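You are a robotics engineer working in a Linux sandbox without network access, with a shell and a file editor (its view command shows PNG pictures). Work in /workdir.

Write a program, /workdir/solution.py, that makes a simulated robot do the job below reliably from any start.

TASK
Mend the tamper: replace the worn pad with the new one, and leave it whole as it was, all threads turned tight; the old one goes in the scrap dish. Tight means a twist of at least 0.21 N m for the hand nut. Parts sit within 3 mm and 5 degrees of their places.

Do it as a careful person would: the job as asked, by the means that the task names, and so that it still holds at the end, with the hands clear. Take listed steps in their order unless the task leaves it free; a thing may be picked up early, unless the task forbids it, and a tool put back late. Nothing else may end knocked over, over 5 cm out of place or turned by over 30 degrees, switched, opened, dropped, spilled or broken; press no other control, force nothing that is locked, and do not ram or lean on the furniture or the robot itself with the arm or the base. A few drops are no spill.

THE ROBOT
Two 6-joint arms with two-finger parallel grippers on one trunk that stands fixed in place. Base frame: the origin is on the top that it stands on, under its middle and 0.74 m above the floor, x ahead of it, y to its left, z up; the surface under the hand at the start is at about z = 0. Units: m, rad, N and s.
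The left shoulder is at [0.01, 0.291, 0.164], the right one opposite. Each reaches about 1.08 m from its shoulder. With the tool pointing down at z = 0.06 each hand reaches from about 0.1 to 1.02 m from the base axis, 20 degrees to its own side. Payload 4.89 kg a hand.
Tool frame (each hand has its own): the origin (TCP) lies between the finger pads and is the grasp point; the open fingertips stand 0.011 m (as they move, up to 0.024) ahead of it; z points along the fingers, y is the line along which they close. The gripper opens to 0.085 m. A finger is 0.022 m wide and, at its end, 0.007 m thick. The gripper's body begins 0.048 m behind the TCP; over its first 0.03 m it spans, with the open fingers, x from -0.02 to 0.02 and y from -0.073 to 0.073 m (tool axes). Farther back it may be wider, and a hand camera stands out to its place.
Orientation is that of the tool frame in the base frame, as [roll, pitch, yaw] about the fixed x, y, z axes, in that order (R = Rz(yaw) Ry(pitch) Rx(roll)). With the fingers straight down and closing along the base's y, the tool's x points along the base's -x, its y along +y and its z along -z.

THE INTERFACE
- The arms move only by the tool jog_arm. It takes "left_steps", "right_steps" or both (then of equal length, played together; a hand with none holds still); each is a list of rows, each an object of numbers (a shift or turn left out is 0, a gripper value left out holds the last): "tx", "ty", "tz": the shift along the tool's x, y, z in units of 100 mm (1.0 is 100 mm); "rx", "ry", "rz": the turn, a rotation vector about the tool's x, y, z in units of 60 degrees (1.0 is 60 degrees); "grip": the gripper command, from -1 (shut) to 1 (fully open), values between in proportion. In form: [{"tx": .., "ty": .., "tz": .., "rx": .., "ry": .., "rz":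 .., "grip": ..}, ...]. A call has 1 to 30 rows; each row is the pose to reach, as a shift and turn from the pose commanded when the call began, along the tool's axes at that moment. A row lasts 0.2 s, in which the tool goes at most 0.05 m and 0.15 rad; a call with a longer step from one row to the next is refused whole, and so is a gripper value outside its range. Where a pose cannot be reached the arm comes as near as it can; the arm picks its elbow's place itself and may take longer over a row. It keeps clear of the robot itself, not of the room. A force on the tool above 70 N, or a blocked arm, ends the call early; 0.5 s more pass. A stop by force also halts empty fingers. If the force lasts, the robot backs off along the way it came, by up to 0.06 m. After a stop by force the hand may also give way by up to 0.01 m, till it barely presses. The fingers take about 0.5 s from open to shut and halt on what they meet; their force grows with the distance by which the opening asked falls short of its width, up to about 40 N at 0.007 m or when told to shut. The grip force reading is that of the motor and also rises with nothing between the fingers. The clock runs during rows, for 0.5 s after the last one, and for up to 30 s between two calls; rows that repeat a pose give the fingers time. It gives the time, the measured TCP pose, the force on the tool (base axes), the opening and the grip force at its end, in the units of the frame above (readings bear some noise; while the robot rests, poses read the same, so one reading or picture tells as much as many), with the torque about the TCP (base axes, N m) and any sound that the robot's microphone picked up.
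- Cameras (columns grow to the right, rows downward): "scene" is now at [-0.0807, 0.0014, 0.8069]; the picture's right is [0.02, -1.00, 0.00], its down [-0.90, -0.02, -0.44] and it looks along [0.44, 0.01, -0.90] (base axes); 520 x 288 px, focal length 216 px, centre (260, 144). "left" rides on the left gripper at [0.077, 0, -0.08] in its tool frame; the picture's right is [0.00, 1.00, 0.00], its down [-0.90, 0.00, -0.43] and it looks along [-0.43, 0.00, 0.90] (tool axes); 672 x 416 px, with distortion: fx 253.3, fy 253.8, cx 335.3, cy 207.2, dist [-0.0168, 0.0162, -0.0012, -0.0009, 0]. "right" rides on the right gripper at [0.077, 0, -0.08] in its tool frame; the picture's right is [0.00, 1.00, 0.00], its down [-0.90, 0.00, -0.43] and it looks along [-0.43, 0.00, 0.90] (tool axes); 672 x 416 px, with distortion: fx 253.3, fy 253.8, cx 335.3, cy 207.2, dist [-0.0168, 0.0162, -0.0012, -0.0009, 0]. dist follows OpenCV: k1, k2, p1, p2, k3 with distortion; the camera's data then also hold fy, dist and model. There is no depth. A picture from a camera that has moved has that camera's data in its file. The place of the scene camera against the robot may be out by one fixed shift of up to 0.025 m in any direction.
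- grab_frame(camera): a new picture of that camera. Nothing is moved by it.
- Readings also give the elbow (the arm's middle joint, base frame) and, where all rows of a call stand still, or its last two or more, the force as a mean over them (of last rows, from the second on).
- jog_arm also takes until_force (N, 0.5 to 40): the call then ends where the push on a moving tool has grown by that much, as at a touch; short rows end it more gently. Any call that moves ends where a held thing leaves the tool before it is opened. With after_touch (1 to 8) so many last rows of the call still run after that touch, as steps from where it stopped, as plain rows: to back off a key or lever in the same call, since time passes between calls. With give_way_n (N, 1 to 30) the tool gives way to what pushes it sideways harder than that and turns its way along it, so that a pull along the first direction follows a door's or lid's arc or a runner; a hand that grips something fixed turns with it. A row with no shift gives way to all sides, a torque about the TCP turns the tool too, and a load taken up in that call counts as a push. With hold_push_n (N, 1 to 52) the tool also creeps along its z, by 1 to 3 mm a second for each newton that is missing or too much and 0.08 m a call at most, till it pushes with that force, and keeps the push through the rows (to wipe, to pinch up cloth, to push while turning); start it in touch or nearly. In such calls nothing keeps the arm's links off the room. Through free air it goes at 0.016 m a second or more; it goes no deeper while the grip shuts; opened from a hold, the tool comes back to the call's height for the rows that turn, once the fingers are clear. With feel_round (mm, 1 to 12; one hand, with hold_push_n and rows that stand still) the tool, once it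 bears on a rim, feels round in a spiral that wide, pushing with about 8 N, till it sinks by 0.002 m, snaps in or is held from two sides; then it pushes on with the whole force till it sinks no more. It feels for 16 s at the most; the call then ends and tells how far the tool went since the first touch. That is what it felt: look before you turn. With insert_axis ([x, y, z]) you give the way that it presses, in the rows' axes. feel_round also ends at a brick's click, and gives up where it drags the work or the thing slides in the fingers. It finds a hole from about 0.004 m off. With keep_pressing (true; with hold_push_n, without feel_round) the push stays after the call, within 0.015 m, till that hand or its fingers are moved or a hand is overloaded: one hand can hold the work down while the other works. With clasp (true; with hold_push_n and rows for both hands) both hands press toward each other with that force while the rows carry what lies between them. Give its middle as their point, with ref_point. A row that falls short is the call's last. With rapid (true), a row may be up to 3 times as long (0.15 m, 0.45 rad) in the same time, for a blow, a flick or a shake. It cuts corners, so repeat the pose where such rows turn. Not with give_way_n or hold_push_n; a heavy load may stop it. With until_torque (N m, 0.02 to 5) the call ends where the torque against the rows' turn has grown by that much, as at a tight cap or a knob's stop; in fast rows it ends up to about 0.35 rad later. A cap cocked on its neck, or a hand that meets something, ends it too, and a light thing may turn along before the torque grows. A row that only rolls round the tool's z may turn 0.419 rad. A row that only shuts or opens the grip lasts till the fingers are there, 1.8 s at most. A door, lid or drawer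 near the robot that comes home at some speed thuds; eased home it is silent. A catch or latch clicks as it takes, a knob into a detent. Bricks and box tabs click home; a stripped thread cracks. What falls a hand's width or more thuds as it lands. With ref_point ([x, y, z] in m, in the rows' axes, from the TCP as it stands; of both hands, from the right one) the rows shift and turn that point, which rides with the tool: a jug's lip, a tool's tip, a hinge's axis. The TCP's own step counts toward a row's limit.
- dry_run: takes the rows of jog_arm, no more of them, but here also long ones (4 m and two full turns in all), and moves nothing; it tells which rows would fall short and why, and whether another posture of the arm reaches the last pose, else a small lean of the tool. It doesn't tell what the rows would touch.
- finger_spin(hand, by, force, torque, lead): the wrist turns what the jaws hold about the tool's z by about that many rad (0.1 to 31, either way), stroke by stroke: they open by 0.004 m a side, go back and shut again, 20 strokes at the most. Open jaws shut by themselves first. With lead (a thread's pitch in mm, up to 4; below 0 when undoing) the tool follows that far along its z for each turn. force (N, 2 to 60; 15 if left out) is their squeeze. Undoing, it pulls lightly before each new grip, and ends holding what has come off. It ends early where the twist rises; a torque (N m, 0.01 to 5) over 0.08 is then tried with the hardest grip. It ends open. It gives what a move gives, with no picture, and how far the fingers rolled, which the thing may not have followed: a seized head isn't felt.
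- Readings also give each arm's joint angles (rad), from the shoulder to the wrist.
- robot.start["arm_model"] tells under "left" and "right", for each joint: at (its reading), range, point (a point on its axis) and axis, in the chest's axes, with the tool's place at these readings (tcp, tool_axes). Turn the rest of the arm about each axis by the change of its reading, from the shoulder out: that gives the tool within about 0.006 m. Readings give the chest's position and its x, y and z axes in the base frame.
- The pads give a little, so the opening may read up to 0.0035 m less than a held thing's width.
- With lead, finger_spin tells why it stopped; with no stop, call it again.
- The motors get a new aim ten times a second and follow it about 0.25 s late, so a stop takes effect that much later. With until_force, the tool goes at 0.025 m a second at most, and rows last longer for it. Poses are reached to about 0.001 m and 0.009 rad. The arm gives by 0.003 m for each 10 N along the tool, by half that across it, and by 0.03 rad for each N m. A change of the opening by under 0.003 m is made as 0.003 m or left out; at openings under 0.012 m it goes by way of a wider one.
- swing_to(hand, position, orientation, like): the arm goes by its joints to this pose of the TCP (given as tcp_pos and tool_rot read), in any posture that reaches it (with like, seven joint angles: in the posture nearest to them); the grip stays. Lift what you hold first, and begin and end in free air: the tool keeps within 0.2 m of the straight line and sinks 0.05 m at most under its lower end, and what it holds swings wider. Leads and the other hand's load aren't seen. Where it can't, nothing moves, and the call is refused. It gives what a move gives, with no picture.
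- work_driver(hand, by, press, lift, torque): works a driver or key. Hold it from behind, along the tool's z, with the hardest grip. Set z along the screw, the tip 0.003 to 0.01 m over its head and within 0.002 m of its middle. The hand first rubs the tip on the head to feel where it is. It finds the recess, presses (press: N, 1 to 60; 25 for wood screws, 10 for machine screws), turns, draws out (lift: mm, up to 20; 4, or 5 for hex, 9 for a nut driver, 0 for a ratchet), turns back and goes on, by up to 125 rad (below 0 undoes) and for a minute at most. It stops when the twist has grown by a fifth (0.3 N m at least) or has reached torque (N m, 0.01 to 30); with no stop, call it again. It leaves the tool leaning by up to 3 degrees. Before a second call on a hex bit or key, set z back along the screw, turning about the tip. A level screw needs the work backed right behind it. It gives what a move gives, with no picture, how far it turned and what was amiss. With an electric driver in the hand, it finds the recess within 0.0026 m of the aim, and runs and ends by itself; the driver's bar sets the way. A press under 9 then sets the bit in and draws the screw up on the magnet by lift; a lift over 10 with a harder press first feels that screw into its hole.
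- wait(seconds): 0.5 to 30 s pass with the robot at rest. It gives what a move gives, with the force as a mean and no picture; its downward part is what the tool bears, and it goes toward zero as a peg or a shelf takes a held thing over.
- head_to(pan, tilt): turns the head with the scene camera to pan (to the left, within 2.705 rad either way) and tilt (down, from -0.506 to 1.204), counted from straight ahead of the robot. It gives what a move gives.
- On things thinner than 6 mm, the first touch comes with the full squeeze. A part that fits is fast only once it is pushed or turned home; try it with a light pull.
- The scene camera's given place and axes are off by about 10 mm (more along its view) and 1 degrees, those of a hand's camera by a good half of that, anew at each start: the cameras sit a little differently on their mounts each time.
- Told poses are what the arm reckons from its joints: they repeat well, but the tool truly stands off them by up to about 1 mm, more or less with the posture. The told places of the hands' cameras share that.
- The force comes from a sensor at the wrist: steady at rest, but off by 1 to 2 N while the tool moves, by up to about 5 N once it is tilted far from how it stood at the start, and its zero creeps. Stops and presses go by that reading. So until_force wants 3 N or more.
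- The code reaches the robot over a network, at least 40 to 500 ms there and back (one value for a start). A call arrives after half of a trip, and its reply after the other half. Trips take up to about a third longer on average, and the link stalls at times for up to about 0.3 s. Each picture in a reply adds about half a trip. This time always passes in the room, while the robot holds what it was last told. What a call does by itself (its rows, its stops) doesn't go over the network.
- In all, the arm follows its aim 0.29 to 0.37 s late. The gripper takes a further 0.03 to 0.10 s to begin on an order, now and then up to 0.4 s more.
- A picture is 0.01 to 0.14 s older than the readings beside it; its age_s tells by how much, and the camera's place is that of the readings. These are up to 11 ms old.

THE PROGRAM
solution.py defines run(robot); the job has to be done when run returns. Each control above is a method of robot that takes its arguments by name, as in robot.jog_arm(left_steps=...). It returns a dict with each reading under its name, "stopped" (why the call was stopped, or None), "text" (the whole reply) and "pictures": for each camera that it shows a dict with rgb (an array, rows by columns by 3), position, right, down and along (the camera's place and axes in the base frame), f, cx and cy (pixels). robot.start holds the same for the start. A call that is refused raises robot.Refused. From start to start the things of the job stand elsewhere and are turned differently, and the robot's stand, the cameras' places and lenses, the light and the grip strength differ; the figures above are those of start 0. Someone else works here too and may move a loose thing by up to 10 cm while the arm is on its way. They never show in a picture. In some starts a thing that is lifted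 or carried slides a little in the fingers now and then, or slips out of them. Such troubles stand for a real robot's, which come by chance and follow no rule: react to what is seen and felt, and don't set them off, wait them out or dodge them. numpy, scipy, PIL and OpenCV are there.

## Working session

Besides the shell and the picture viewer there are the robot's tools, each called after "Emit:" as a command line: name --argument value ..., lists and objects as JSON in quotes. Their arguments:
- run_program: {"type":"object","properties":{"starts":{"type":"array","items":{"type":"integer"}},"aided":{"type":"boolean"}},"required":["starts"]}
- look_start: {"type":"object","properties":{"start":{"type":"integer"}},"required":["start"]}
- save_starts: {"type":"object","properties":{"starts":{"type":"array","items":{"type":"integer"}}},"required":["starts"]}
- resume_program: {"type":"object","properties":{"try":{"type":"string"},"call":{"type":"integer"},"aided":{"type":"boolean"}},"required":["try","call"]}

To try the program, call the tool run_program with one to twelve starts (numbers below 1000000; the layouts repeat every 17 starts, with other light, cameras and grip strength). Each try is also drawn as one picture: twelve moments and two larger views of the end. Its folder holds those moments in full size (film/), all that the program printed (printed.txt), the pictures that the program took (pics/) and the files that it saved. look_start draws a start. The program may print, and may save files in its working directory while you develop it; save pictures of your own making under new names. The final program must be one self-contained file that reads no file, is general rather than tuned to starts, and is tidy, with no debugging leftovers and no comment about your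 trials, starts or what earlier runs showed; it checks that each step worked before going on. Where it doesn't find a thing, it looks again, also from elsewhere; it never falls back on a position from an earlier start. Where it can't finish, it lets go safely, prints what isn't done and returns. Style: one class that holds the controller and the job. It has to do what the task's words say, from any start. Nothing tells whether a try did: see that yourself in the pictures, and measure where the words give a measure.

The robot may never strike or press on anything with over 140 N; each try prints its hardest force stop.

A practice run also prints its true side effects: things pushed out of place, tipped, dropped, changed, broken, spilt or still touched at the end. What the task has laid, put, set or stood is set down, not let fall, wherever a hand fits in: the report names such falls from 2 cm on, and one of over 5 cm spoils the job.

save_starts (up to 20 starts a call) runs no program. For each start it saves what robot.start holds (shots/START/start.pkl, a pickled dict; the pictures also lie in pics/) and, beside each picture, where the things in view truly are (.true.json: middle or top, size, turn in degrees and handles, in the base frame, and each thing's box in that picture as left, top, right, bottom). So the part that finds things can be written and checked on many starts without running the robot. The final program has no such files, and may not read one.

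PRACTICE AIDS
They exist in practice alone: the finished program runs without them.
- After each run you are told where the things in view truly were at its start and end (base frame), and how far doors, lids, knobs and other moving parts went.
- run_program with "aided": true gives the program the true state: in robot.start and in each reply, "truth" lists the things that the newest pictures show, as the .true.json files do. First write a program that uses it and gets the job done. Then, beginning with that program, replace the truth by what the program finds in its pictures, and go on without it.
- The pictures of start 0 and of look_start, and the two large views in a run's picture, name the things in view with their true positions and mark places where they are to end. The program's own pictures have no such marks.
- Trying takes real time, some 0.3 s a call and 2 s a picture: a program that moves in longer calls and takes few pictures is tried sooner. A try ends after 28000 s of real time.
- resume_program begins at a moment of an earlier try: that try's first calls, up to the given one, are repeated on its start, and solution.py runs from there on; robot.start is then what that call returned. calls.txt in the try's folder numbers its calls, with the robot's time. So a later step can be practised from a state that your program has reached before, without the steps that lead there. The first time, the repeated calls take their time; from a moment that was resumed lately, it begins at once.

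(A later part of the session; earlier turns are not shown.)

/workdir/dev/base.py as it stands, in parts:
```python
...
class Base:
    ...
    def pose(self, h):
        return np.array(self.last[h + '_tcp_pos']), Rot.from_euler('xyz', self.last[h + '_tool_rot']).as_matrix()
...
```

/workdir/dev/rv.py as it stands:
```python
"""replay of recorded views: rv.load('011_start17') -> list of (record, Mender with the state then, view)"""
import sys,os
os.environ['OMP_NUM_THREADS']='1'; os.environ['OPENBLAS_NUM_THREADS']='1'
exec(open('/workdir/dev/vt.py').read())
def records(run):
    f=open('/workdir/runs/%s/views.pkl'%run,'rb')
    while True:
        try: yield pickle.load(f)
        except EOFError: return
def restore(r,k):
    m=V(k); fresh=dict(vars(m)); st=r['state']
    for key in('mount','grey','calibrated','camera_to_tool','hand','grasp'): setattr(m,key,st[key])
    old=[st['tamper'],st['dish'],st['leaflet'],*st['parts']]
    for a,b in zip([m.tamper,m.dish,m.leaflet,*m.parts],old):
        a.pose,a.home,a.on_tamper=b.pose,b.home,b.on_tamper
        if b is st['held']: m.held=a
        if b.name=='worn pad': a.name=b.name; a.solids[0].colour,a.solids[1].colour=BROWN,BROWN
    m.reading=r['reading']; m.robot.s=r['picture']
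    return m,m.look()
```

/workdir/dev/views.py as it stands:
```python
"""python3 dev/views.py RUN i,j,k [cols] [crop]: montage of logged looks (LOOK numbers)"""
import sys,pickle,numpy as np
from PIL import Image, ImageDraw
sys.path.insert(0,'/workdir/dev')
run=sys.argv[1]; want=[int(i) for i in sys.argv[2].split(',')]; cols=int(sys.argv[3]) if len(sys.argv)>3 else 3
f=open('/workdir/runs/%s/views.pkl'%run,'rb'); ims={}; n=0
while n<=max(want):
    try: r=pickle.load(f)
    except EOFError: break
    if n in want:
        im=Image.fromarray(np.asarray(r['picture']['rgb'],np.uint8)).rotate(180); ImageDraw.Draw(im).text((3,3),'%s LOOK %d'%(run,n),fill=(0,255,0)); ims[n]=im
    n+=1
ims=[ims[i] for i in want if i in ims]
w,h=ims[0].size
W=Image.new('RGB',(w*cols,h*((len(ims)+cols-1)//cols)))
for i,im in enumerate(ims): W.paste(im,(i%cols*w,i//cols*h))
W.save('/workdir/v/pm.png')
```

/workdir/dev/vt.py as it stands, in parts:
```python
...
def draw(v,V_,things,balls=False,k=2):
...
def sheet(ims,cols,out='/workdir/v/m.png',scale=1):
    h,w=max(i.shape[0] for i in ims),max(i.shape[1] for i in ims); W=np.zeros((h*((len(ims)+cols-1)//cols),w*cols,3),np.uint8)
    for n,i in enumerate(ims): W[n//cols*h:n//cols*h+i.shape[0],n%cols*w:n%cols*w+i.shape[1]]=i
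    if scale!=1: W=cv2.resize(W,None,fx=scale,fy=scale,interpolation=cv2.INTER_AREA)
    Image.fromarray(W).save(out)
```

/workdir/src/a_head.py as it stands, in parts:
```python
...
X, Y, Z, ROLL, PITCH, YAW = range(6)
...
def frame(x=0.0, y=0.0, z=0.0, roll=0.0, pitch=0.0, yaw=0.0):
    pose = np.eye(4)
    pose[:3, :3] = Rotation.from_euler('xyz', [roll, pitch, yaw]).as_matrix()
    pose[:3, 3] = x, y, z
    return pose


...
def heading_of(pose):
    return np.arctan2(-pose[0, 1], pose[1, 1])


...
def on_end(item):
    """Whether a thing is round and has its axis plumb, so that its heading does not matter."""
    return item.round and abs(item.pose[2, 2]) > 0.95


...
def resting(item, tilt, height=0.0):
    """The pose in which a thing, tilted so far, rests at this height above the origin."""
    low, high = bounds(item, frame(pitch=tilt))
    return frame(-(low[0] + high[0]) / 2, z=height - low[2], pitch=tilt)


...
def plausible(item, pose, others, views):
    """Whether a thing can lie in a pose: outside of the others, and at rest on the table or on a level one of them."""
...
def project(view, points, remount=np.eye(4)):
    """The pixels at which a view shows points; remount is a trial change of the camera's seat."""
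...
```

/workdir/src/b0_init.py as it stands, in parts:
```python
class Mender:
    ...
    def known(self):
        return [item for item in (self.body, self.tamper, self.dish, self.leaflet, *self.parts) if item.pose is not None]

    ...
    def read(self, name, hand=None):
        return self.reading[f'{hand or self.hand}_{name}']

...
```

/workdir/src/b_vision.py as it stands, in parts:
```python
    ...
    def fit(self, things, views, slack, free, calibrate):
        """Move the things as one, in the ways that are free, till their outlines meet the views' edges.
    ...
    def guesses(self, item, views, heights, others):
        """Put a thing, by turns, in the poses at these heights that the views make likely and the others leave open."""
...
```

View /workdir/v/pm.png

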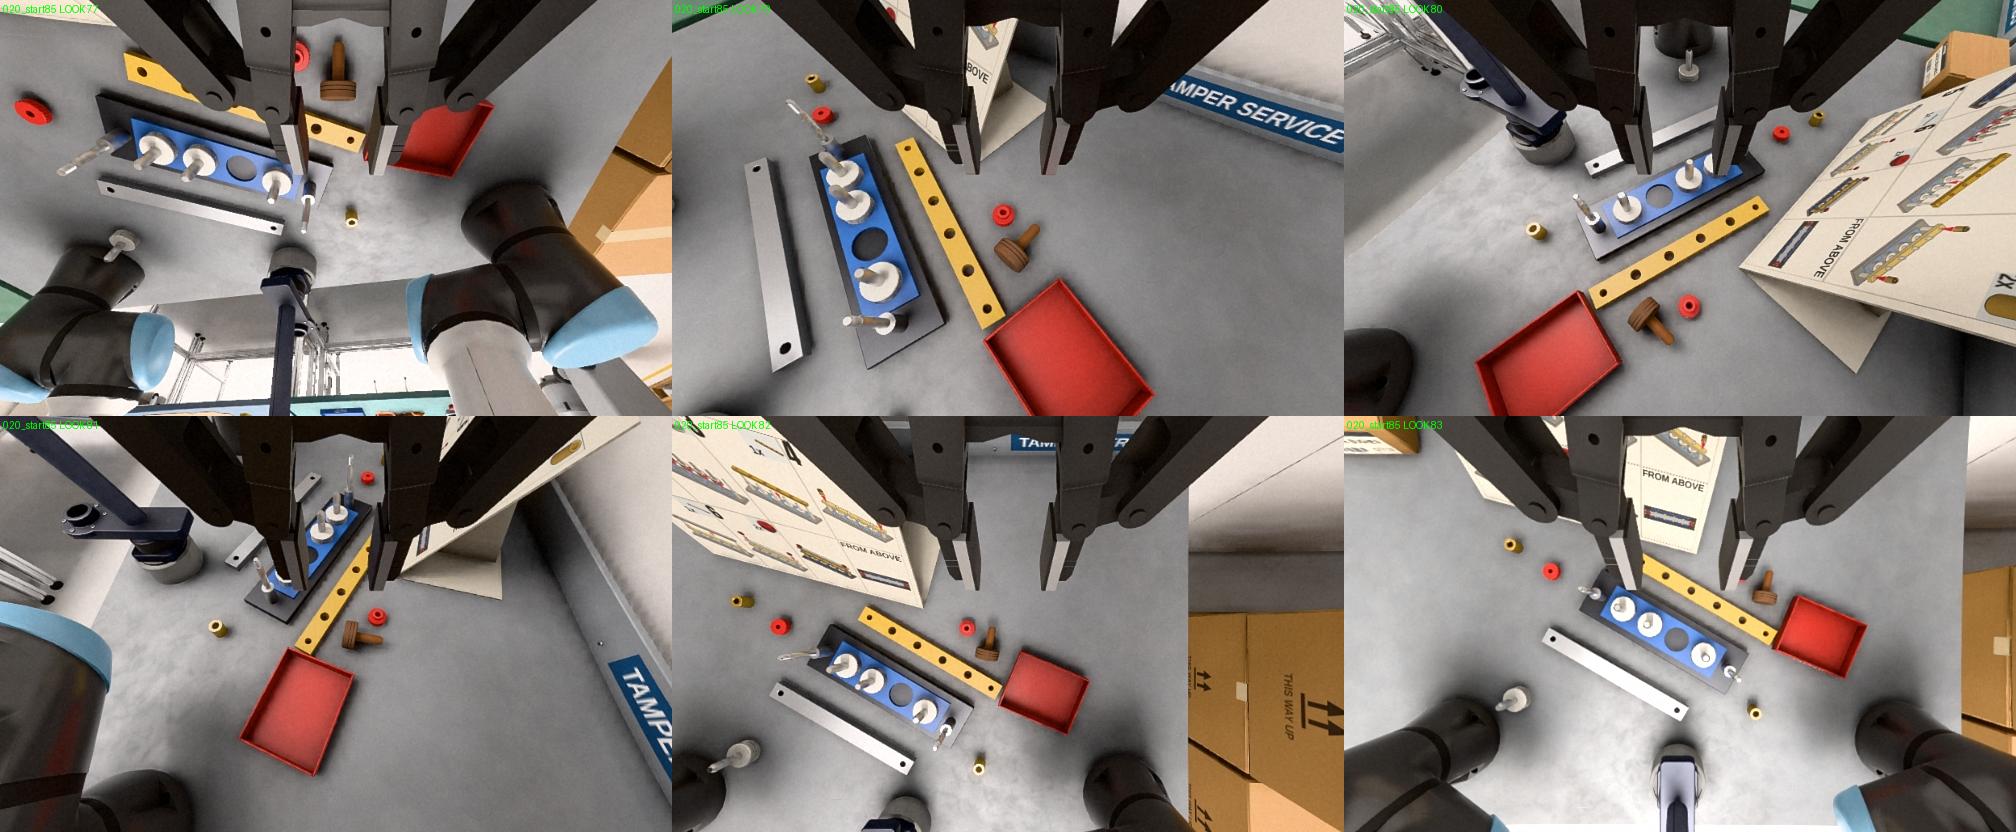

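```bash
cd /workdir; cat dev/t19.py; cat > dev/t24.py <<'E'
exec(open('/workdir/dev/rv.py').read())
R=list(records('020_start85'))
for i in (77,79,80,81,82): print(i,[(t['name'],t.get('centre'),t.get('tilt'),t.get('yaw'),t.get('size')) for t in R[i]['truth'] if 'worn' in t['name']])
m,v1=restore(R[81],85); _,v0=restore(R[80],85); v0.mount=v1.mount
w=[p for p in m.parts if p.name=='worn pad'][0]
others=[o for o in m.known() if o is not w]
for h in m.guesses(w,[v0,v1],(0.0,),others):
    g=w.pose
    q=m.fit([w],[v0,v1],0.012,[X,Y] if on_end(w) else [X,Y,YAW],False)
    print(h,np.round(g[:3,3],3),round(np.degrees(heading_of(g))),round(np.degrees(np.arccos(g[2,2]))),'->',np.round(w.pose[:3,3],3),round(np.degrees(heading_of(w.pose))),round(q,2),plausible(w,w.pose,others,[v0,v1]))
E
time python3 dev/t24.py
```

```text
"""best true and best false candidates for dropped parts in recorded view pairs: t19.py RUN START,START pairs"""
exec(open('/workdir/dev/rv.py').read())
import re
def mid(p): return carry(p.pose,np.mean(bounds(p,np.eye(4)),0)[None])[0]
for k in sys.argv[2].split(','):
    run='%s_start%s'%(sys.argv[1],k); L=open('/workdir/runs/%s/log.txt'%run).read().split('\n'); R=list(records(run))
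    looks=[]; n=0; name=None
    for l in L:
        g=re.search(r'LOOK (\d+)',l)
        if g: looks.append(int(g[1]))
        g=re.search(r'the (.*) slipped',l)
        if g: name=g[1]; n=0
        g=re.search(r'recognise\((.*), \[view view\]\) -> (\w+) (.*)',l)
        if g and g[1]==name and n<int(sys.argv[3]):
            n+=1; a,b=looks[-2:]
            _,v1=restore(R[a],int(k)); m,v2=restore(R[b],int(k)); views=[v1,v2]
            P=[p for p in m.parts if p.name==name and p.on_tamper is None]
            T=[t for i in (b,a,b+1,b+2,b+3) if i<len(R) for t in R[i]['truth'] or [] if 'centre' in t and t['name']==name.replace('new ','')]
            def loose(p): return min([norm(mid(p)[:2]-t['centre'][:2]) for t in T]+[9])
            if not P: continue
            p=max(P,key=loose)
            T=[t for t in T if all(norm(mid(o)-t['centre'])>.012 for o in m.parts if o is not p and o.pose is not None and o.name.split()[-1]==name.split()[-1])]
            t=T[0] if T else dict(centre=[9,9,9],tilt=-1); others=[o for o in m.known() if o is not p]; p.good_fit=0; t0=time.time(); out=''
            for heights in ([0.],PERCHES):
                true,false=(0,''),(0,'')
                for h in m.guesses(p,views,heights,others):
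                    q=m.refine(p,views,.012,False,h>0)+.1*upright(p)
                    if not plausible(p,p.pose,others,views): continue
                    tilt=np.degrees(np.arccos(p.pose[2,2])); e=norm(mid(p)-t['centre'])*1000; dt=abs(tilt-t['tilt'])
                    if not p.round or p.name=='spacer': dt=min(dt,abs(180-dt))
                    if e<6 and dt<15: true=max(true,(q,'t%.0f'%tilt))
                    else: false=max(false,(q,'t%.0f e%.0f'%(tilt,e)))
                out+=' | true %.2f %s false %.2f %s'%(*true,*false)
            print('%s %d,%d %s t%d'%(k,a,b,name,t['tilt']),[len(m.in_sight(v,np.array([t['centre']])+[0,0,.025]).nonzero()[0]) for v in views],out,'%.0fs'%(time.time()-t0),flush=True)
77 []
79 []
80 []
81 []
82 []
0.0 [ 0.336 -0.16   0.   ] 0 0 -> [ 0.34  -0.161  0.   ] 0 0.24 True
0.0 [0.62  0.528 0.   ] 0 0 -> [0.624 0.52  0.   ] 0 0.13 True
0.0 [0.4  0.06 0.  ] 0 0 -> [0.401 0.059 0.   ] 0 0.2 True
0.0 [0.584 0.648 0.   ] 0 0 -> [0.576 0.632 0.   ] 0 0.21 False
0.0 [ 0.272 -0.16   0.   ] 0 0 -> [ 0.275 -0.163  0.   ] 0 0.16 True
0.0 [0.62  0.684 0.   ] 0 0 -> [0.631 0.702 0.   ] 0 0.01 True
0.0 [0.636 0.556 0.   ] 0 0 -> [0.636 0.559 0.   ] 0 0.1 True
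0.0 [ 0.308 -0.096  0.   ] 0 0 -> [ 0.315 -0.09   0.   ] 0 0.12 True
0.0 [ 0.348 -0.028  0.   ] 0 0 -> [ 0.345 -0.042  0.   ] 0 0.1 True
0.0 [ 0.332 -0.056  0.   ] 0 0 -> [ 0.34  -0.051  0.   ] 0 0.07 True
0.0 [0.364 0.    0.   ] 0 0 -> [ 0.367 -0.002  0.   ] 0 0.13 True
0.0 [ 0.288 -0.132  0.   ] 0 0 -> [ 0.287 -0.139  0.   ] 0 0.13 True
0.0 [0.64  0.596 0.   ] 0 0 -> [0.648 0.603 0.   ] 0 0.01 True
0.0 [ 0.364 -0.176  0.   ] 0 0 -> [ 0.363 -0.176  0.   ] 0 0.1 True
0.0 [0.672 0.588 0.   ] 0 0 -> [0.669 0.589 0.   ] 0 0.11 True
0.0 [ 0.34 -0.16  0.  ] 0 0 -> [ 0.34  -0.161  0.   ] 0 0.25 True
0.0 [ 0.268 -0.172  0.   ] 0 0 -> [ 0.267 -0.179  0.   ] 0 0.06 True
0.0 [ 0.356 -0.012  0.   ] 0 0 -> [ 0.359 -0.016  0.   ] 0 0.04 True
0.0 [ 0.284 -0.14   0.   ] 0 0 -> [ 0.287 -0.139  0.   ] 0 0.15 True
0.0 [ 0.372 -0.152  0.   ] 0 0 -> [ 0.367 -0.152  0.   ] 0 0.08 True
0.0 [ 0.312 -0.092  0.   ] 0 0 -> [ 0.315 -0.09   0.   ] 0 0.1 True
0.0 [ 0.34  -0.044  0.   ] 0 0 -> [ 0.345 -0.041  0.   ] 0 0.09 True
0.0 [0.579 0.622 0.028] 60 111 -> [0.568 0.604 0.028] 59 0.07 False
0.0 [0.605 0.622 0.028] 120 111 -> [0.613 0.618 0.028] 134 0.2 True
0.0 [0.618 0.644 0.028] -180 111 -> [0.613 0.618 0.028] 137 0.1 True
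0.0 [0.605 0.666 0.028] -120 111 -> [0.626 0.674 0.028] -121 0.29 True
0.0 [0.591 0.662 0.028] 60 111 -> [0.577 0.644 0.028] 63 0.05 False
0.0 [0.617 0.662 0.028] 120 111 -> [0.626 0.662 0.028] 130 0.18 True
0.0 [0.63  0.684 0.028] -180 111 -> [0.637 0.695 0.028] -141 0.21 True
0.0 [0.617 0.706 0.028] -120 111 -> [0.613 0.732 0.028] -99 0.04 False
0.0 [0.632 0.646 0.028] 90 111 -> [0.625 0.666 0.028] 94 0.09 True
0.0 [0.654 0.659 0.028] 150 111 -> [0.645 0.664 0.028] 121 0.23 True
0.0 [0.654 0.685 0.028] -150 111 -> [0.657 0.678 0.028] -168 0.0 True
0.0 [0.632 0.698 0.028] -90 111 -> [0.621 0.679 0.028] -74 0.23 True
0.0 [0.61  0.685 0.028] -30 111 -> [0.6   0.678 0.028] -23 0.1 True
0.0 [0.61  0.659 0.028] 30 111 -> [0.61  0.666 0.028] 9 0.11 True
0.0 [0.594 0.629 0.028] -150 111 -> [0.608 0.64  0.028] 165 0.04 True
0.0 [0.594 0.603 0.028] 150 111 -> [0.57  0.599 0.028] 96 0.11 False
0.0 [ 0.378 -0.164  0.028] -180 111 -> [ 0.372 -0.153  0.028] -158 0.15 True
0.0 [ 0.365 -0.142  0.028] -120 111 -> [ 0.375 -0.152  0.028] -157 0.12 True
0.0 [ 0.339 -0.142  0.028] -60 111 -> [ 0.325 -0.154  0.028] -16 0.42 True
0.0 [ 0.326 -0.164  0.028] 0 111 -> [ 0.325 -0.157  0.028] -12 0.43 True
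0.0 [ 0.339 -0.186  0.028] 60 111 -> [ 0.34  -0.176  0.028] 77 0.12 True
0.0 [0.642 0.613 0.028] -30 111 -> [0.637 0.62  0.028] -15 0.04 True
0.0 [0.642 0.587 0.028] 30 111 -> [0.629 0.558 0.028] 33 0.13 True
0.0 [0.664 0.574 0.028] 90 111 -> [0.67  0.587 0.028] 93 0.12 True
0.0 [ 0.378 -0.16   0.028] -180 111 -> [ 0.372 -0.153  0.028] -157 0.16 True
0.0 [ 0.339 -0.138  0.028] -60 111 -> [ 0.327 -0.15   0.028] -22 0.28 True
0.0 [ 0.326 -0.16   0.028] 0 111 -> [ 0.325 -0.157  0.028] -12 0.43 True
0.0 [ 0.339 -0.182  0.028] 60 111 -> [ 0.34  -0.177  0.028] 83 0.15 True
0.0 [ 0.365 -0.182  0.028] 120 111 -> [ 0.365 -0.184  0.028] 130 0.1 True
0.0 [ 0.315 -0.118  0.028] -60 111 -> [ 0.314 -0.114  0.028] -53 0.03 True
0.0 [ 0.302 -0.14   0.028] 0 111 -> [ 0.288 -0.129  0.028] -18 0.07 True
0.0 [ 0.315 -0.162  0.028] 60 111 -> [ 0.318 -0.169  0.028] 59 0.18 True
0.0 [ 0.341 -0.162  0.028] 120 111 -> [ 0.348 -0.168  0.028] 122 0.14 True
0.0 [ 0.354 -0.14   0.028] 180 111 -> [ 0.347 -0.162  0.028] 170 0.29 True
0.0 [0.366 0.227 0.028] 30 111 -> [0.372 0.239 0.028] 5 0.08 False
real	0m4.516s
user	0m4.299s
sys	0m0.148s
```

```bash
cd /workdir; cat > dev/t24.py <<'E'
exec(open('/workdir/dev/rv.py').read())
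R=list(records('020_start85'))
for i in (77,79,80,81,82): print(i,[(t['name'],t.get('centre'),t.get('tilt'),t.get('yaw'),t.get('size')) for t in R[i]['truth'] if t.get('tilt',0)>3])
m,v1=restore(R[81],85); _,v0=restore(R[80],85); v0.mount=v1.mount
w=[p for p in m.parts if p.name=='worn pad'][0]
ims=[]
def crop(v,things,p,r=45):
    im=draw(v,m,things,k=5)[::-1,::-1]; c=(project(v,p[None])[0]*5).astype(int)
    return im[max(c[1]-r*5,0):c[1]+r*5,max(c[0]-r*5,0):c[0]+r*5]
w.pose=frame(.326,-.16)@frame(0,0,resting(w,1.93)[2,3],pitch=1.93)
print(m.fit([w],[v0,v1],0.012,[X,Y,YAW],False),w.pose[:3,3])
ims+=[crop(v,[w],w.pose[:3,3]) for v in (v0,v1)]
print(m.fit([w],[v0,v1],0.012,[X,Y,Z,PITCH,YAW],False),w.pose[:3,3],np.degrees(np.arccos(w.pose[2,2])))
ims+=[crop(v,[w],w.pose[:3,3]) for v in (v0,v1)]
sheet(ims,4)
E
time python3 dev/t24.py
```

```text
77 []
79 []
80 []
81 []
82 []
0.42512932803842596 [ 0.32484763 -0.1570814   0.0279965 ]
0.8365919389192109 [ 0.32250763 -0.15705787  0.02325488] 93.28639222646413
real	0m0.951s
user	0m0.863s
sys	0m0.104s
```

View /workdir/v/m.png

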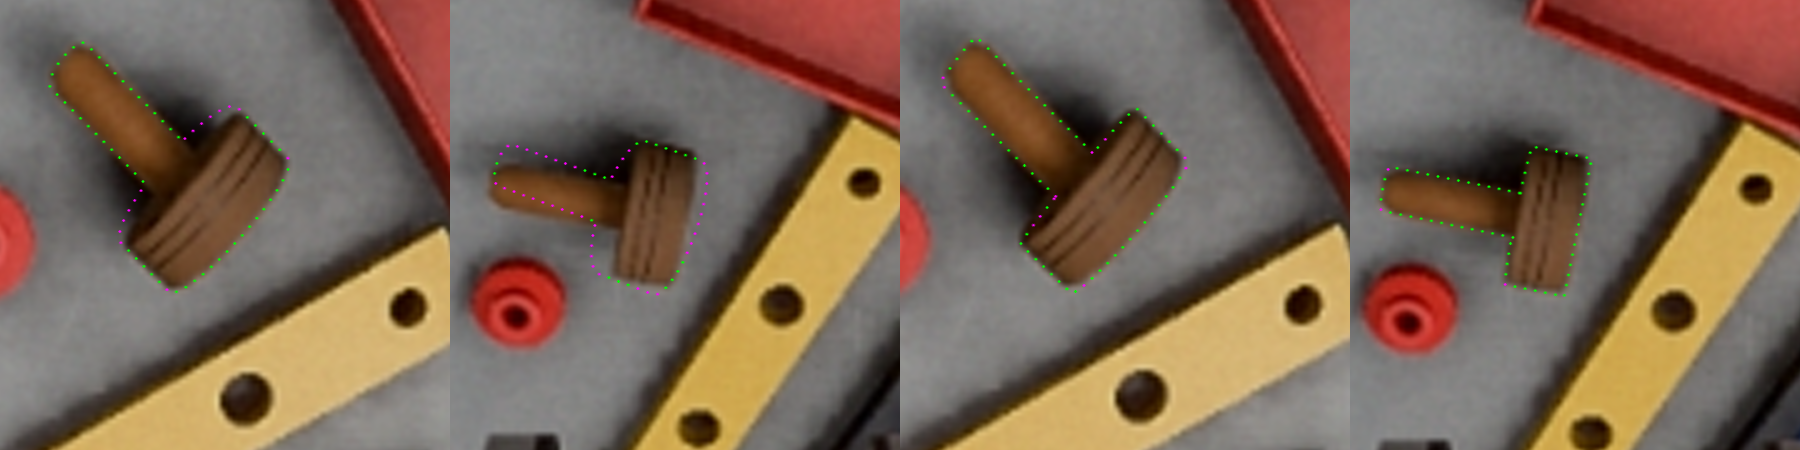

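```bash
cd /workdir; for s in "94 945" "90 1070"; do set -- $s; echo "=== $1"; awk -v t=$2 '$1>=t' runs/020_start$1/log.txt | grep -E "LOOK|recognise|refine|find|!!|DROP|bring" | cut -c1-170 | head -50; done
```

```text
=== 94
 946.7     DROP worn pad row 1 of 9
 949.2     !! approach(<generator object Mender) RuntimeError('the worn pad slipped out of the fingers')
 951.7 bring(worn pad, scrap dish)
 954.4   LOOK 62 call 419 worn pad d(-28.6 -34.7 -8.5) y0.0 t90; leaflet d(-1.8 2.4 0.0) y0.1 t0
 954.4   refine(worn pad, [view]) -> 0.2348 <0.2686 -0.1263 0.0000 h-27.5 t0.0>
 954.4   find(worn pad, [])
 963.2    LOOK 63 call 423 worn pad d(-28.6 -34.7 -8.5) y0.0 t90; leaflet d(-1.8 2.4 0.0) y0.1 t0
 972.0    LOOK 64 call 427 worn pad d(-28.6 -34.7 -8.5) y0.0 t90; leaflet d(-1.8 2.4 0.0) y0.1 t0
 972.0    recognise(worn pad, [view view]) -> False <0.2686 -0.1263 0.0000 h-27.5 t0.0>
1004.6    LOOK 65 call 430 worn pad d(-28.6 -34.7 -8.5) y0.0 t90; leaflet d(-1.8 2.4 0.0) y0.1 t0
1004.6    recognise(worn pad, [view view]) -> True <0.1149 0.1283 0.0000 h-0.0 t0.0>
1037.7    LOOK 66 call 433 pad d(-85.1 -85.8 -23.5) y0.0 t90
1040.3    LOOK 67 call 436 pad d(-85.1 -85.8 -23.5) y0.0 t90
1040.3    recognise(worn pad, [view view]) -> False <0.1149 0.1283 0.0000 h-0.0 t0.0>
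1078.5    LOOK 68 call 440 pad d(-85.1 -85.8 -23.5) y0.0 t90; leaflet d(-1.8 2.4 0.0) y0.1 t0
1078.5    recognise(worn pad, [view view]) -> True <0.6704 0.4182 0.0000 h-0.0 t0.0>
1117.3    LOOK 69 call 444 pad d(-85.1 -85.8 -23.5) y0.0 t90
1119.5    LOOK 70 call 447 pad d(-85.1 -85.8 -23.5) y0.0 t90
1119.5    recognise(worn pad, [view view]) -> False <0.6704 0.4182 0.0000 h-0.0 t0.0>
1140.0    LOOK 71 call 450 pad d(-85.1 -85.8 -23.5) y0.0 t90; leaflet d(-1.8 2.4 0.0) y0.1 t0
1140.0    recognise(worn pad, [view view]) -> False <0.6704 0.4182 0.0000 h-0.0 t0.0>
1172.6    LOOK 72 call 453 pad d(-85.1 -85.8 -23.5) y0.0 t90
1172.6    recognise(worn pad, [view view]) -> False <0.6704 0.4182 0.0000 h-0.0 t0.0>
1209.8    LOOK 73 call 457 pad d(-85.1 -85.8 -23.5) y0.0 t90; leaflet d(-1.8 2.4 0.0) y0.1 t0
1209.8    recognise(worn pad, [view view]) -> False <0.6704 0.4182 0.0000 h-0.0 t0.0>
1247.0    LOOK 74 call 461 pad d(-85.1 -85.8 -23.5) y0.0 t90
1247.0    recognise(worn pad, [view view]) -> False <0.6704 0.4182 0.0000 h-0.0 t0.0>
1247.0   find(worn pad, []) -> None <0.2744 -0.0513 0.0150 h-25.3 t0.0>
1282.1   LOOK 75 call 465 worn pad d(-34.4 -109.7 -23.5) y0.0 t90; leaflet d(-1.8 2.4 0.0) y0.1 t0
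1282.1   refine(tamper, [view]) -> 0.9565 <0.2488 -0.0395 -0.0000 h-25.4 t0.0>
1283.8   LOOK 76 call 467 worn pad d(-34.0 -109.4 -23.5) y0.0 t90; leaflet d(-1.8 2.4 0.0) y0.1 t0
1283.8   refine(tamper, [view view], 0.002) -> 0.9697 <0.2487 -0.0393 -0.0000 h-25.4 t0.0>
1294.7  !! bring(worn pad, scrap dish) RuntimeError('the fingers did not close on the worn pad')
1300.9 bring(worn pad, scrap dish)
1304.2   LOOK 77 call 478 worn pad d(-34.0 -109.6 -23.5) y0.0 t90; leaflet d(-1.8 2.4 0.0) y0.1 t0
1304.2   refine(worn pad, [view]) -> 0.5565 <0.2684 -0.0521 0.0150 h-25.4 t0.0>
1305.9   LOOK 78 call 480 worn pad d(-28.4 -108.9 -23.5) y0.0 t90; leaflet d(-1.8 2.4 0.0) y0.1 t0
1305.9   refine(worn pad, [view view], 0.002) -> 0.5494 <0.2675 -0.0521 0.0150 h-25.4 t0.0>
1316.8  !! bring(worn pad, scrap dish) RuntimeError('the fingers did not close on the worn pad')
1323.6 bring(worn pad, scrap dish)
1326.3   LOOK 79 call 491 worn pad d(-27.5 -108.9 -23.5) y0.0 t90; leaflet d(-1.8 2.4 0.0) y0.1 t0
1326.3   refine(worn pad, [view]) -> 0.7378 <0.2680 -0.0518 0.0150 h-25.4 t0.0>
1328.0   LOOK 80 call 493 worn pad d(-28.0 -109.2 -23.5) y0.0 t90; leaflet d(-1.8 2.4 0.0) y0.1 t0
1328.0   refine(worn pad, [view view], 0.002) -> 0.611 <0.2675 -0.0518 0.0150 h-25.4 t0.0>
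1336.4  !! bring(worn pad, scrap dish) RuntimeError('the fingers did not close on the worn pad')
1342.6 bring(worn pad, scrap dish)
1346.8   LOOK 81 call 502 worn pad d(-27.5 -109.2 -23.5) y0.0 t90; leaflet d(-1.8 2.4 0.0) y0.1 t0
1346.8   refine(worn pad, [view]) -> 0.6463 <0.2701 -0.0471 0.0150 h-25.4 t0.0>
1348.5   LOOK 82 call 504 worn pad d(-30.1 -113.9 -23.5) y0.0 t90; leaflet d(-1.8 2.4 0.0) y0.1 t0
1348.5   refine(worn pad, [view view], 0.002) -> 0.6198 <0.2696 -0.0469 0.0150 h-25.4 t0.0>
=== 90
1074.4     DROP new pad row 8 of 11
1078.8     !! approach(<generator object Mender) RuntimeError('the new pad slipped out of the fingers')
1081.7 bring(new pad, tamper)
1081.7   find(new pad)
1084.0    LOOK 73 call 425 
1086.9    LOOK 74 call 428 
1086.9    recognise(new pad, [view view]) -> False <0.3297 0.0736 0.0000 h-35.9 t0.0>
1120.1    LOOK 75 call 431 
1120.1    recognise(new pad, [view view]) -> False <0.3297 0.0736 0.0000 h-35.9 t0.0>
1153.4    LOOK 76 call 434 
1153.4    recognise(new pad, [view view]) -> False <0.3297 0.0736 0.0000 h-35.9 t0.0>
1186.5    LOOK 77 call 437 
1186.5    recognise(new pad, [view view]) -> True <0.3287 -0.0151 0.0412 h1.3 t0.8>
1219.7    LOOK 78 call 440 
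1222.6    LOOK 79 call 443 
1222.6    recognise(new pad, [view view]) -> False <0.3287 -0.0151 0.0412 h1.3 t0.8>
1261.4    LOOK 80 call 447 
1261.4    recognise(new pad, [view view]) -> False <0.3287 -0.0151 0.0412 h1.3 t0.8>
1299.5    LOOK 81 call 451 
1299.5    recognise(new pad, [view view]) -> True <0.3526 0.1179 0.0505 h-168.0 t0.9>
1333.5    LOOK 82 call 454 
1336.5    LOOK 83 call 457 
1336.5    recognise(new pad, [view view]) -> False <0.3526 0.1179 0.0505 h-168.0 t0.9>
1375.0    LOOK 84 call 461 
1375.0    recognise(new pad, [view view]) -> True <0.3496 0.1133 0.0438 h-0.0 t0.0>
1410.1    LOOK 85 call 464 
1412.8    LOOK 86 call 467 
1412.8    recognise(new pad, [view view]) -> False <0.3496 0.1133 0.0438 h-0.0 t0.0>
1412.8   find(new pad) -> None <0.3291 0.0375 0.0150 h-101.7 t0.0>
1446.7   LOOK 87 call 471 
1446.7   refine(tamper, [view]) -> 0.8526 <0.3338 0.0634 0.0000 h-101.7 t0.0>
1448.8   LOOK 88 call 473 
1448.8   refine(tamper, [view view], 0.002) -> 0.8755 <0.3338 0.0633 0.0000 h-101.7 t0.0>
1460.8  !! bring(new pad, tamper) RuntimeError('the fingers did not close on the new pad')
1467.6 bring(new pad, tamper)
1470.9   LOOK 89 call 484 
1470.9   refine(new pad, [view]) -> 0.04097 <0.3282 0.0359 0.0150 h-101.7 t0.0>
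1470.9   find(new pad, [])
1474.4    LOOK 90 call 487 
1477.4    LOOK 91 call 490 
1477.4    recognise(new pad, [view view]) -> False <0.3282 0.0359 0.0150 h-101.7 t0.0>
1510.6    LOOK 92 call 493 
1510.6    recognise(new pad, [view view]) -> False <0.3282 0.0359 0.0150 h-101.7 t0.0>
1548.7    LOOK 93 call 497 
1548.7    recognise(new pad, [view view]) -> True <0.3460 0.1057 0.0603 h66.7 t5.6>
1583.5    LOOK 94 call 500 
1586.4    LOOK 95 call 503 
1586.4    recognise(new pad, [view view]) -> False <0.3460 0.1057 0.0603 h66.7 t5.6>
1625.0    LOOK 96 call 507 
1625.0    recognise(new pad, [view view]) -> True <0.3209 -0.0022 0.0433 h-0.0 t0.0>
```

```bash
cd /workdir; python3 dev/views.py 020_start90 72,73,74,75,76,77 3
```

```text
(no output)
```

View /workdir/v/pm.png

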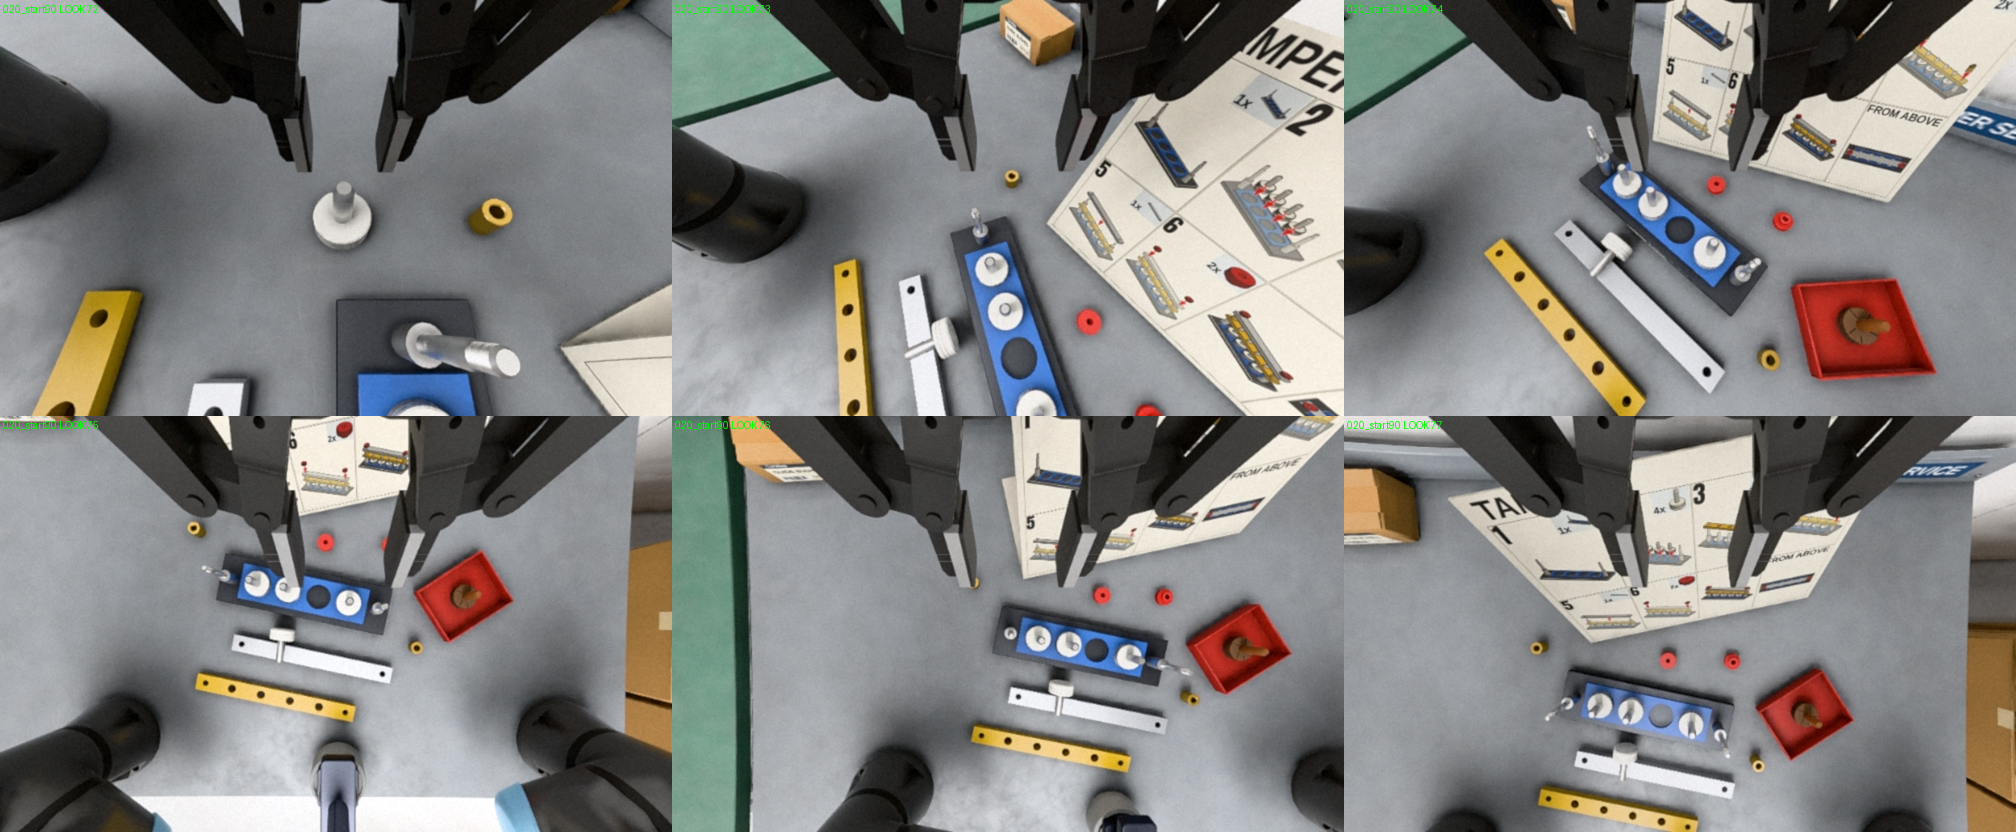

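```bash
cd /workdir; for s in "87 530" "89 690" "83 495" "92 505" "84 430"; do set -- $s; echo "=== $1"; awk -v t=$2 '$1>=t' runs/020_start$1/log.txt | grep -E "LOOK|recognise|find|!!|DROP" | cut -c1-150 | head -16; done
```

```text
=== 87
 531.6    DROP worn pad row 10 of 14
 535.4    !! rise(0.1208, 0.01, until_force=15) RuntimeError('the worn pad slipped out of the fingers')
 540.5   LOOK 43 call 293 leaflet d(-3.2 0.5 0.0) y-0.2 t0
 542.2   LOOK 44 call 295 leaflet d(-3.2 0.5 0.0) y-0.2 t0
 556.5     DROP worn pad row 0 of 9
 558.9     !! approach(<generator object Mender) RuntimeError('the worn pad slipped out of the fingers')
 564.9   LOOK 45 call 307 pad d(-72.6 27.8 -29.5) y0.0 t111; leaflet d(-3.2 0.5 0.0) y-0.2 t0
 564.9   find(worn pad, [])
 567.3    LOOK 46 call 310 pad d(-72.6 27.8 -29.5) y0.0 t111; leaflet d(-3.2 0.5 0.0) y-0.2 t0
 575.7    LOOK 47 call 314 pad d(-72.6 27.8 -29.5) y0.0 t111; leaflet d(-3.2 0.5 0.0) y-0.2 t0
 575.7    recognise(worn pad, [view view]) -> True <0.2216 0.0730 0.0280 h108.1 t69.4>
 608.9    LOOK 48 call 317 worn pad d(0.2 -0.2 -1.3) y0.0 t111; leaflet d(-3.2 0.5 0.0) y-0.2 t0
 612.1    LOOK 49 call 320 worn pad d(0.2 -0.2 -1.3) y0.0 t111; leaflet d(-3.2 0.5 0.0) y-0.2 t0
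 612.1    recognise(worn pad, [view view]) -> True <0.2223 0.0736 0.0280 h108.4 t69.4>
 612.1   find(worn pad, []) -> None <0.2223 0.0736 0.0280 h108.4 t69.4>
 612.1   find(worn pad)
=== 89
 695.1     DROP worn pad row 0 of 9
 697.5     !! approach(<generator object Mender) RuntimeError('the worn pad slipped out of the fingers')
 703.3   LOOK 51 call 333 hand nut d(32.0 87.0 0.5) y0.0 t0; pad d(-42.6 -20.7 -14.5) y0.0 t111; leaflet d(-4.4 -1.8 0.0) y-0.1 t0
 703.3   find(worn pad, [])
 707.4    LOOK 52 call 336 hand nut d(32.0 87.0 0.5) y0.0 t0; pad d(-42.6 -20.7 -14.5) y0.0 t111; leaflet d(-4.4 -1.8 0.0) y-0.1 t0
 709.9    LOOK 53 call 339 hand nut d(32.0 87.0 0.5) y0.0 t0; pad d(-42.6 -20.7 -14.5) y0.0 t111; leaflet d(-4.4 -1.8 0.0) y-0.1 t0
 709.9    recognise(worn pad, [view view]) -> True <0.2148 0.0373 0.0402 h118.8 t68.0>
 725.4    LOOK 54 call 342 hand nut d(32.0 87.0 0.5) y0.0 t0; worn pad d(-2.2 -1.1 2.2) y0.0 t111; leaflet d(-4.4 -1.8 0.0) y-0.1 t0
 728.8    LOOK 55 call 345 hand nut d(32.0 87.0 0.5) y0.0 t0; worn pad d(-2.2 -1.1 2.2) y0.0 t111; leaflet d(-4.4 -1.8 0.0) y-0.1 t0
 728.8    recognise(worn pad, [view view]) -> True <0.2146 0.0374 0.0404 h119.4 t71.0>
 728.8   find(worn pad, []) -> None <0.2146 0.0374 0.0404 h119.4 t71.0>
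 728.8   find(worn pad)
 761.2    LOOK 56 call 348 hand nut d(32.0 87.0 0.5) y0.0 t0; worn pad d(-1.5 -1.5 0.6) y0.0 t111; leaflet d(-4.4 -1.8 0.0) y-0.1 t0
 765.3    LOOK 57 call 351 hand nut d(32.0 87.0 0.5) y0.0 t0; worn pad d(-1.5 -1.5 0.6) y0.0 t111; leaflet d(-4.4 -1.8 0.0) y-0.1 t0
 765.3    recognise(worn pad, [view view]) -> True <0.2150 0.0370 0.0411 h119.3 t69.9>
 800.1    LOOK 58 call 354 hand nut d(32.0 87.0 0.5) y0.0 t0; worn pad d(-2.0 -1.0 0.4) y0.0 t111; leaflet d(-4.4 -1.8 0.0) y-0.1 t0
=== 83
 497.0     DROP guide bar row 4 of 10
 500.5     !! approach(<generator object Mender) RuntimeError('the guide bar slipped out of the fingers')
 506.1   LOOK 35 call 254 guide bar d(9.9 -6.4 0.0) y-7.3 t0
 508.6   LOOK 36 call 256 
 516.4   !! reach_for(guide bar, None) RuntimeError('the fingers met something on their way to the guide bar')
 527.1   LOOK 37 call 266 
 529.4   LOOK 38 call 268 
 537.2   !! reach_for(guide bar, None) RuntimeError('the fingers met something on their way to the guide bar')
 556.0   LOOK 39 call 279 
 558.4   LOOK 40 call 281 
 563.6   !! reach_for(guide bar, None) RuntimeError('the fingers met something on their way to the guide bar')
 574.2   LOOK 41 call 289 
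 576.5   LOOK 42 call 291 
 583.0   !! reach_for(guide bar, None) RuntimeError('the fingers met something on their way to the guide bar')
 601.5   LOOK 43 call 301 
 603.9   LOOK 44 call 303 
=== 92
 507.6     DROP guide bar row 3 of 12
 511.0     !! approach(<generator object Mender) RuntimeError('the guide bar slipped out of the fingers')
 513.6   find(guide bar)
 516.0    LOOK 35 call 256 guide bar d(12.4 19.8 0.0) y-13.4 t180; spacer d(1.0 -4.0 0.0) y0.0 t0
 518.5    LOOK 36 call 259 guide bar d(12.4 19.8 0.0) y-13.4 t180; spacer d(1.0 -4.0 0.0) y0.0 t0
 518.5    recognise(guide bar, [view view]) -> True <0.3316 -0.0017 0.0000 h-128.3 t0.0>
 518.5   find(guide bar) -> None <0.3316 -0.0017 0.0000 h-128.3 t0.0>
 518.5   find(guide bar)
 523.5    LOOK 37 call 262 guide bar d(-0.6 -1.3 0.0) y0.3 t180; spacer d(1.0 -4.0 0.0) y0.0 t0
 526.1    LOOK 38 call 265 guide bar d(-0.6 -1.3 0.0) y0.3 t180; spacer d(1.0 -4.0 0.0) y0.0 t0
 526.1    recognise(guide bar, [view view]) -> True <0.3318 -0.0017 0.0000 h-128.4 t0.0>
 526.1   find(guide bar) -> None <0.3318 -0.0017 0.0000 h-128.4 t0.0>
 526.1   find(guide bar)
 531.0    LOOK 39 call 268 guide bar d(-0.8 -1.3 0.0) y0.4 t180; spacer d(1.0 -4.0 0.0) y0.0 t0
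 533.7    LOOK 40 call 271 guide bar d(-0.8 -1.3 0.0) y0.4 t180; spacer d(1.0 -4.0 0.0) y0.0 t0
 533.7    recognise(guide bar, [view view]) -> True <0.3321 -0.0019 0.0000 h-128.4 t0.0>
=== 84
 432.1     DROP top bar row 3 of 12
 435.9     !! approach(<generator object Mender) RuntimeError('the top bar slipped out of the fingers')
 438.9   find(top bar)
 441.5    LOOK 32 call 202 top bar d(23.6 -35.9 7.0) y0.1 t30; leaflet d(-3.8 0.1 0.0) y0.7 t0
 444.8    LOOK 33 call 205 top bar d(23.6 -35.9 7.0) y0.1 t30
 444.8    recognise(top bar, [view view]) -> False <0.2544 0.1529 0.0000 h-85.1 t0.0>
 459.8    LOOK 34 call 208 top bar d(23.6 -35.9 7.0) y0.1 t30; leaflet d(-3.8 0.1 0.0) y0.7 t0
 459.8    recognise(top bar, [view view]) -> False <0.2544 0.1529 0.0000 h-85.1 t0.0>
 478.9    LOOK 35 call 212 top bar d(23.6 -35.9 7.0) y0.1 t30; leaflet d(-3.8 0.1 0.0) y0.7 t0
 478.9    recognise(top bar, [view view]) -> True <0.2817 0.1172 0.0054 h-85.0 t0.6>
 484.4    LOOK 36 call 215 top bar d(-3.7 -0.1 1.6) y0.0 t30; leaflet d(-3.8 0.1 0.0) y0.7 t0
 487.7    LOOK 37 call 218 top bar d(-3.7 -0.1 1.6) y0.0 t30
 487.7    recognise(top bar, [view view]) -> False <0.2817 0.1172 0.0054 h-85.0 t0.6>
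 502.5    LOOK 38 call 221 top bar d(-3.7 -0.1 1.6) y0.0 t30; leaflet d(-3.8 0.1 0.0) y0.7 t0
 502.5    recognise(top bar, [view view]) -> True <0.2817 0.1174 0.0056 h-84.9 t0.1>
 507.9    LOOK 39 call 224 top bar d(-3.7 -0.4 1.4) y-0.1 t30; leaflet d(-3.8 0.1 0.0) y0.7 t0
```

```bash
cd /workdir; cat > dev/views.py <<'E'
"""python3 dev/views.py RUN:i,j,k [RUN:i ...] cols: montage of logged looks (LOOK numbers)"""
import sys,pickle,numpy as np
from PIL import Image, ImageDraw
out=[]; cols=int(sys.argv[-1])
for arg in sys.argv[1:-1]:
    run,want=arg.split(':'); want=[int(i) for i in want.split(',')]
    f=open('/workdir/runs/%s/views.pkl'%run,'rb'); ims={}; n=0
    while n<=max(want):
        try: r=pickle.load(f)
        except EOFError: break
        if n in want:
            im=Image.fromarray(np.asarray(r['picture']['rgb'],np.uint8)).rotate(180); ImageDraw.Draw(im).text((3,3),'%s LOOK %d'%(run,n),fill=(0,255,0)); ims[n]=im
        n+=1
    out+=[ims[i] for i in want if i in ims]
w,h=out[0].size
W=Image.new('RGB',(w*cols,h*((len(out)+cols-1)//cols)))
for i,im in enumerate(out): W.paste(im,(i%cols*w,i//cols*h))
W.save('/workdir/v/pm.png')
E
python3 dev/views.py 020_start87:48 020_start89:54 020_start83:35,36 020_start92:37 020_start84:36 3; awk '$1>=500 && $1<=545' runs/020_start83/log.txt | grep -E "rise|\.\. ->|refine"| cut -c1-200
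```

```text
 503.0  rise(0, 0.01, until_force=30) -> False right <0.1880 0.0724 0.1901 h49.3 t0.2> F [-0.1, -0.3, 0.2] T 0.01 g 0.04
 504.8   .. -> [<0.1881 0.0724 0.2400 h49.3 t0.0> <0.1881 0.0724 0.0255 h49.3 t0.0>] right <0.1878 0.0721 0.2396 h49.3 t0.2> F [0.4, 0.0, -0.3] T -0.01 g 0.04
 506.1   refine(guide bar, [view]) -> 0.838 <0.1987 0.0659 -0.0000 h-137.9 t0.0>
 508.6   refine(guide bar, [view view], 0.002) -> 0.9126 <0.1987 0.0663 -0.0000 h-137.9 t0.0>
 516.4   rise(-0.0598, 0.01, until_force=8) -> True right <0.1989 0.0663 0.0298 h42.0 t0.2> F [0.1, -0.2, 1.0] T 0.03 g 0.0481
 524.1  rise(0.1402, 0.01, until_force=30) -> False right <0.1991 0.0664 0.1695 h42.0 t0.2> F [-0.1, -0.4, -0.6] T -0.01 g 0.0481
 526.0   .. -> [<0.1987 0.0663 0.2400 h42.1 t0.0> <0.1987 0.0663 0.0255 h42.1 t0.0>] right <0.1990 0.0672 0.2400 h42.0 t0.2> F [0.1, 0.2, -0.7] T -0.01 g 0.0481
 527.1   refine(guide bar, [view]) -> 0.8566 <0.1988 0.0659 -0.0000 h-137.9 t0.0>
 529.4   refine(guide bar, [view view], 0.002) -> 0.8974 <0.1987 0.0662 -0.0000 h-137.9 t0.0>
 537.2   rise(-0.0593, 0.01, until_force=8) -> True right <0.1992 0.0653 0.0299 h42.0 t0.2> F [0.0, -0.4, 0.8] T 0.0 g 0.0481
 544.9  rise(0.14, 0.01, until_force=30) -> False right <0.1992 0.0656 0.1701 h42.0 t0.2> F [0.2, -0.1, -0.7] T -0.02 g 0.0481
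```

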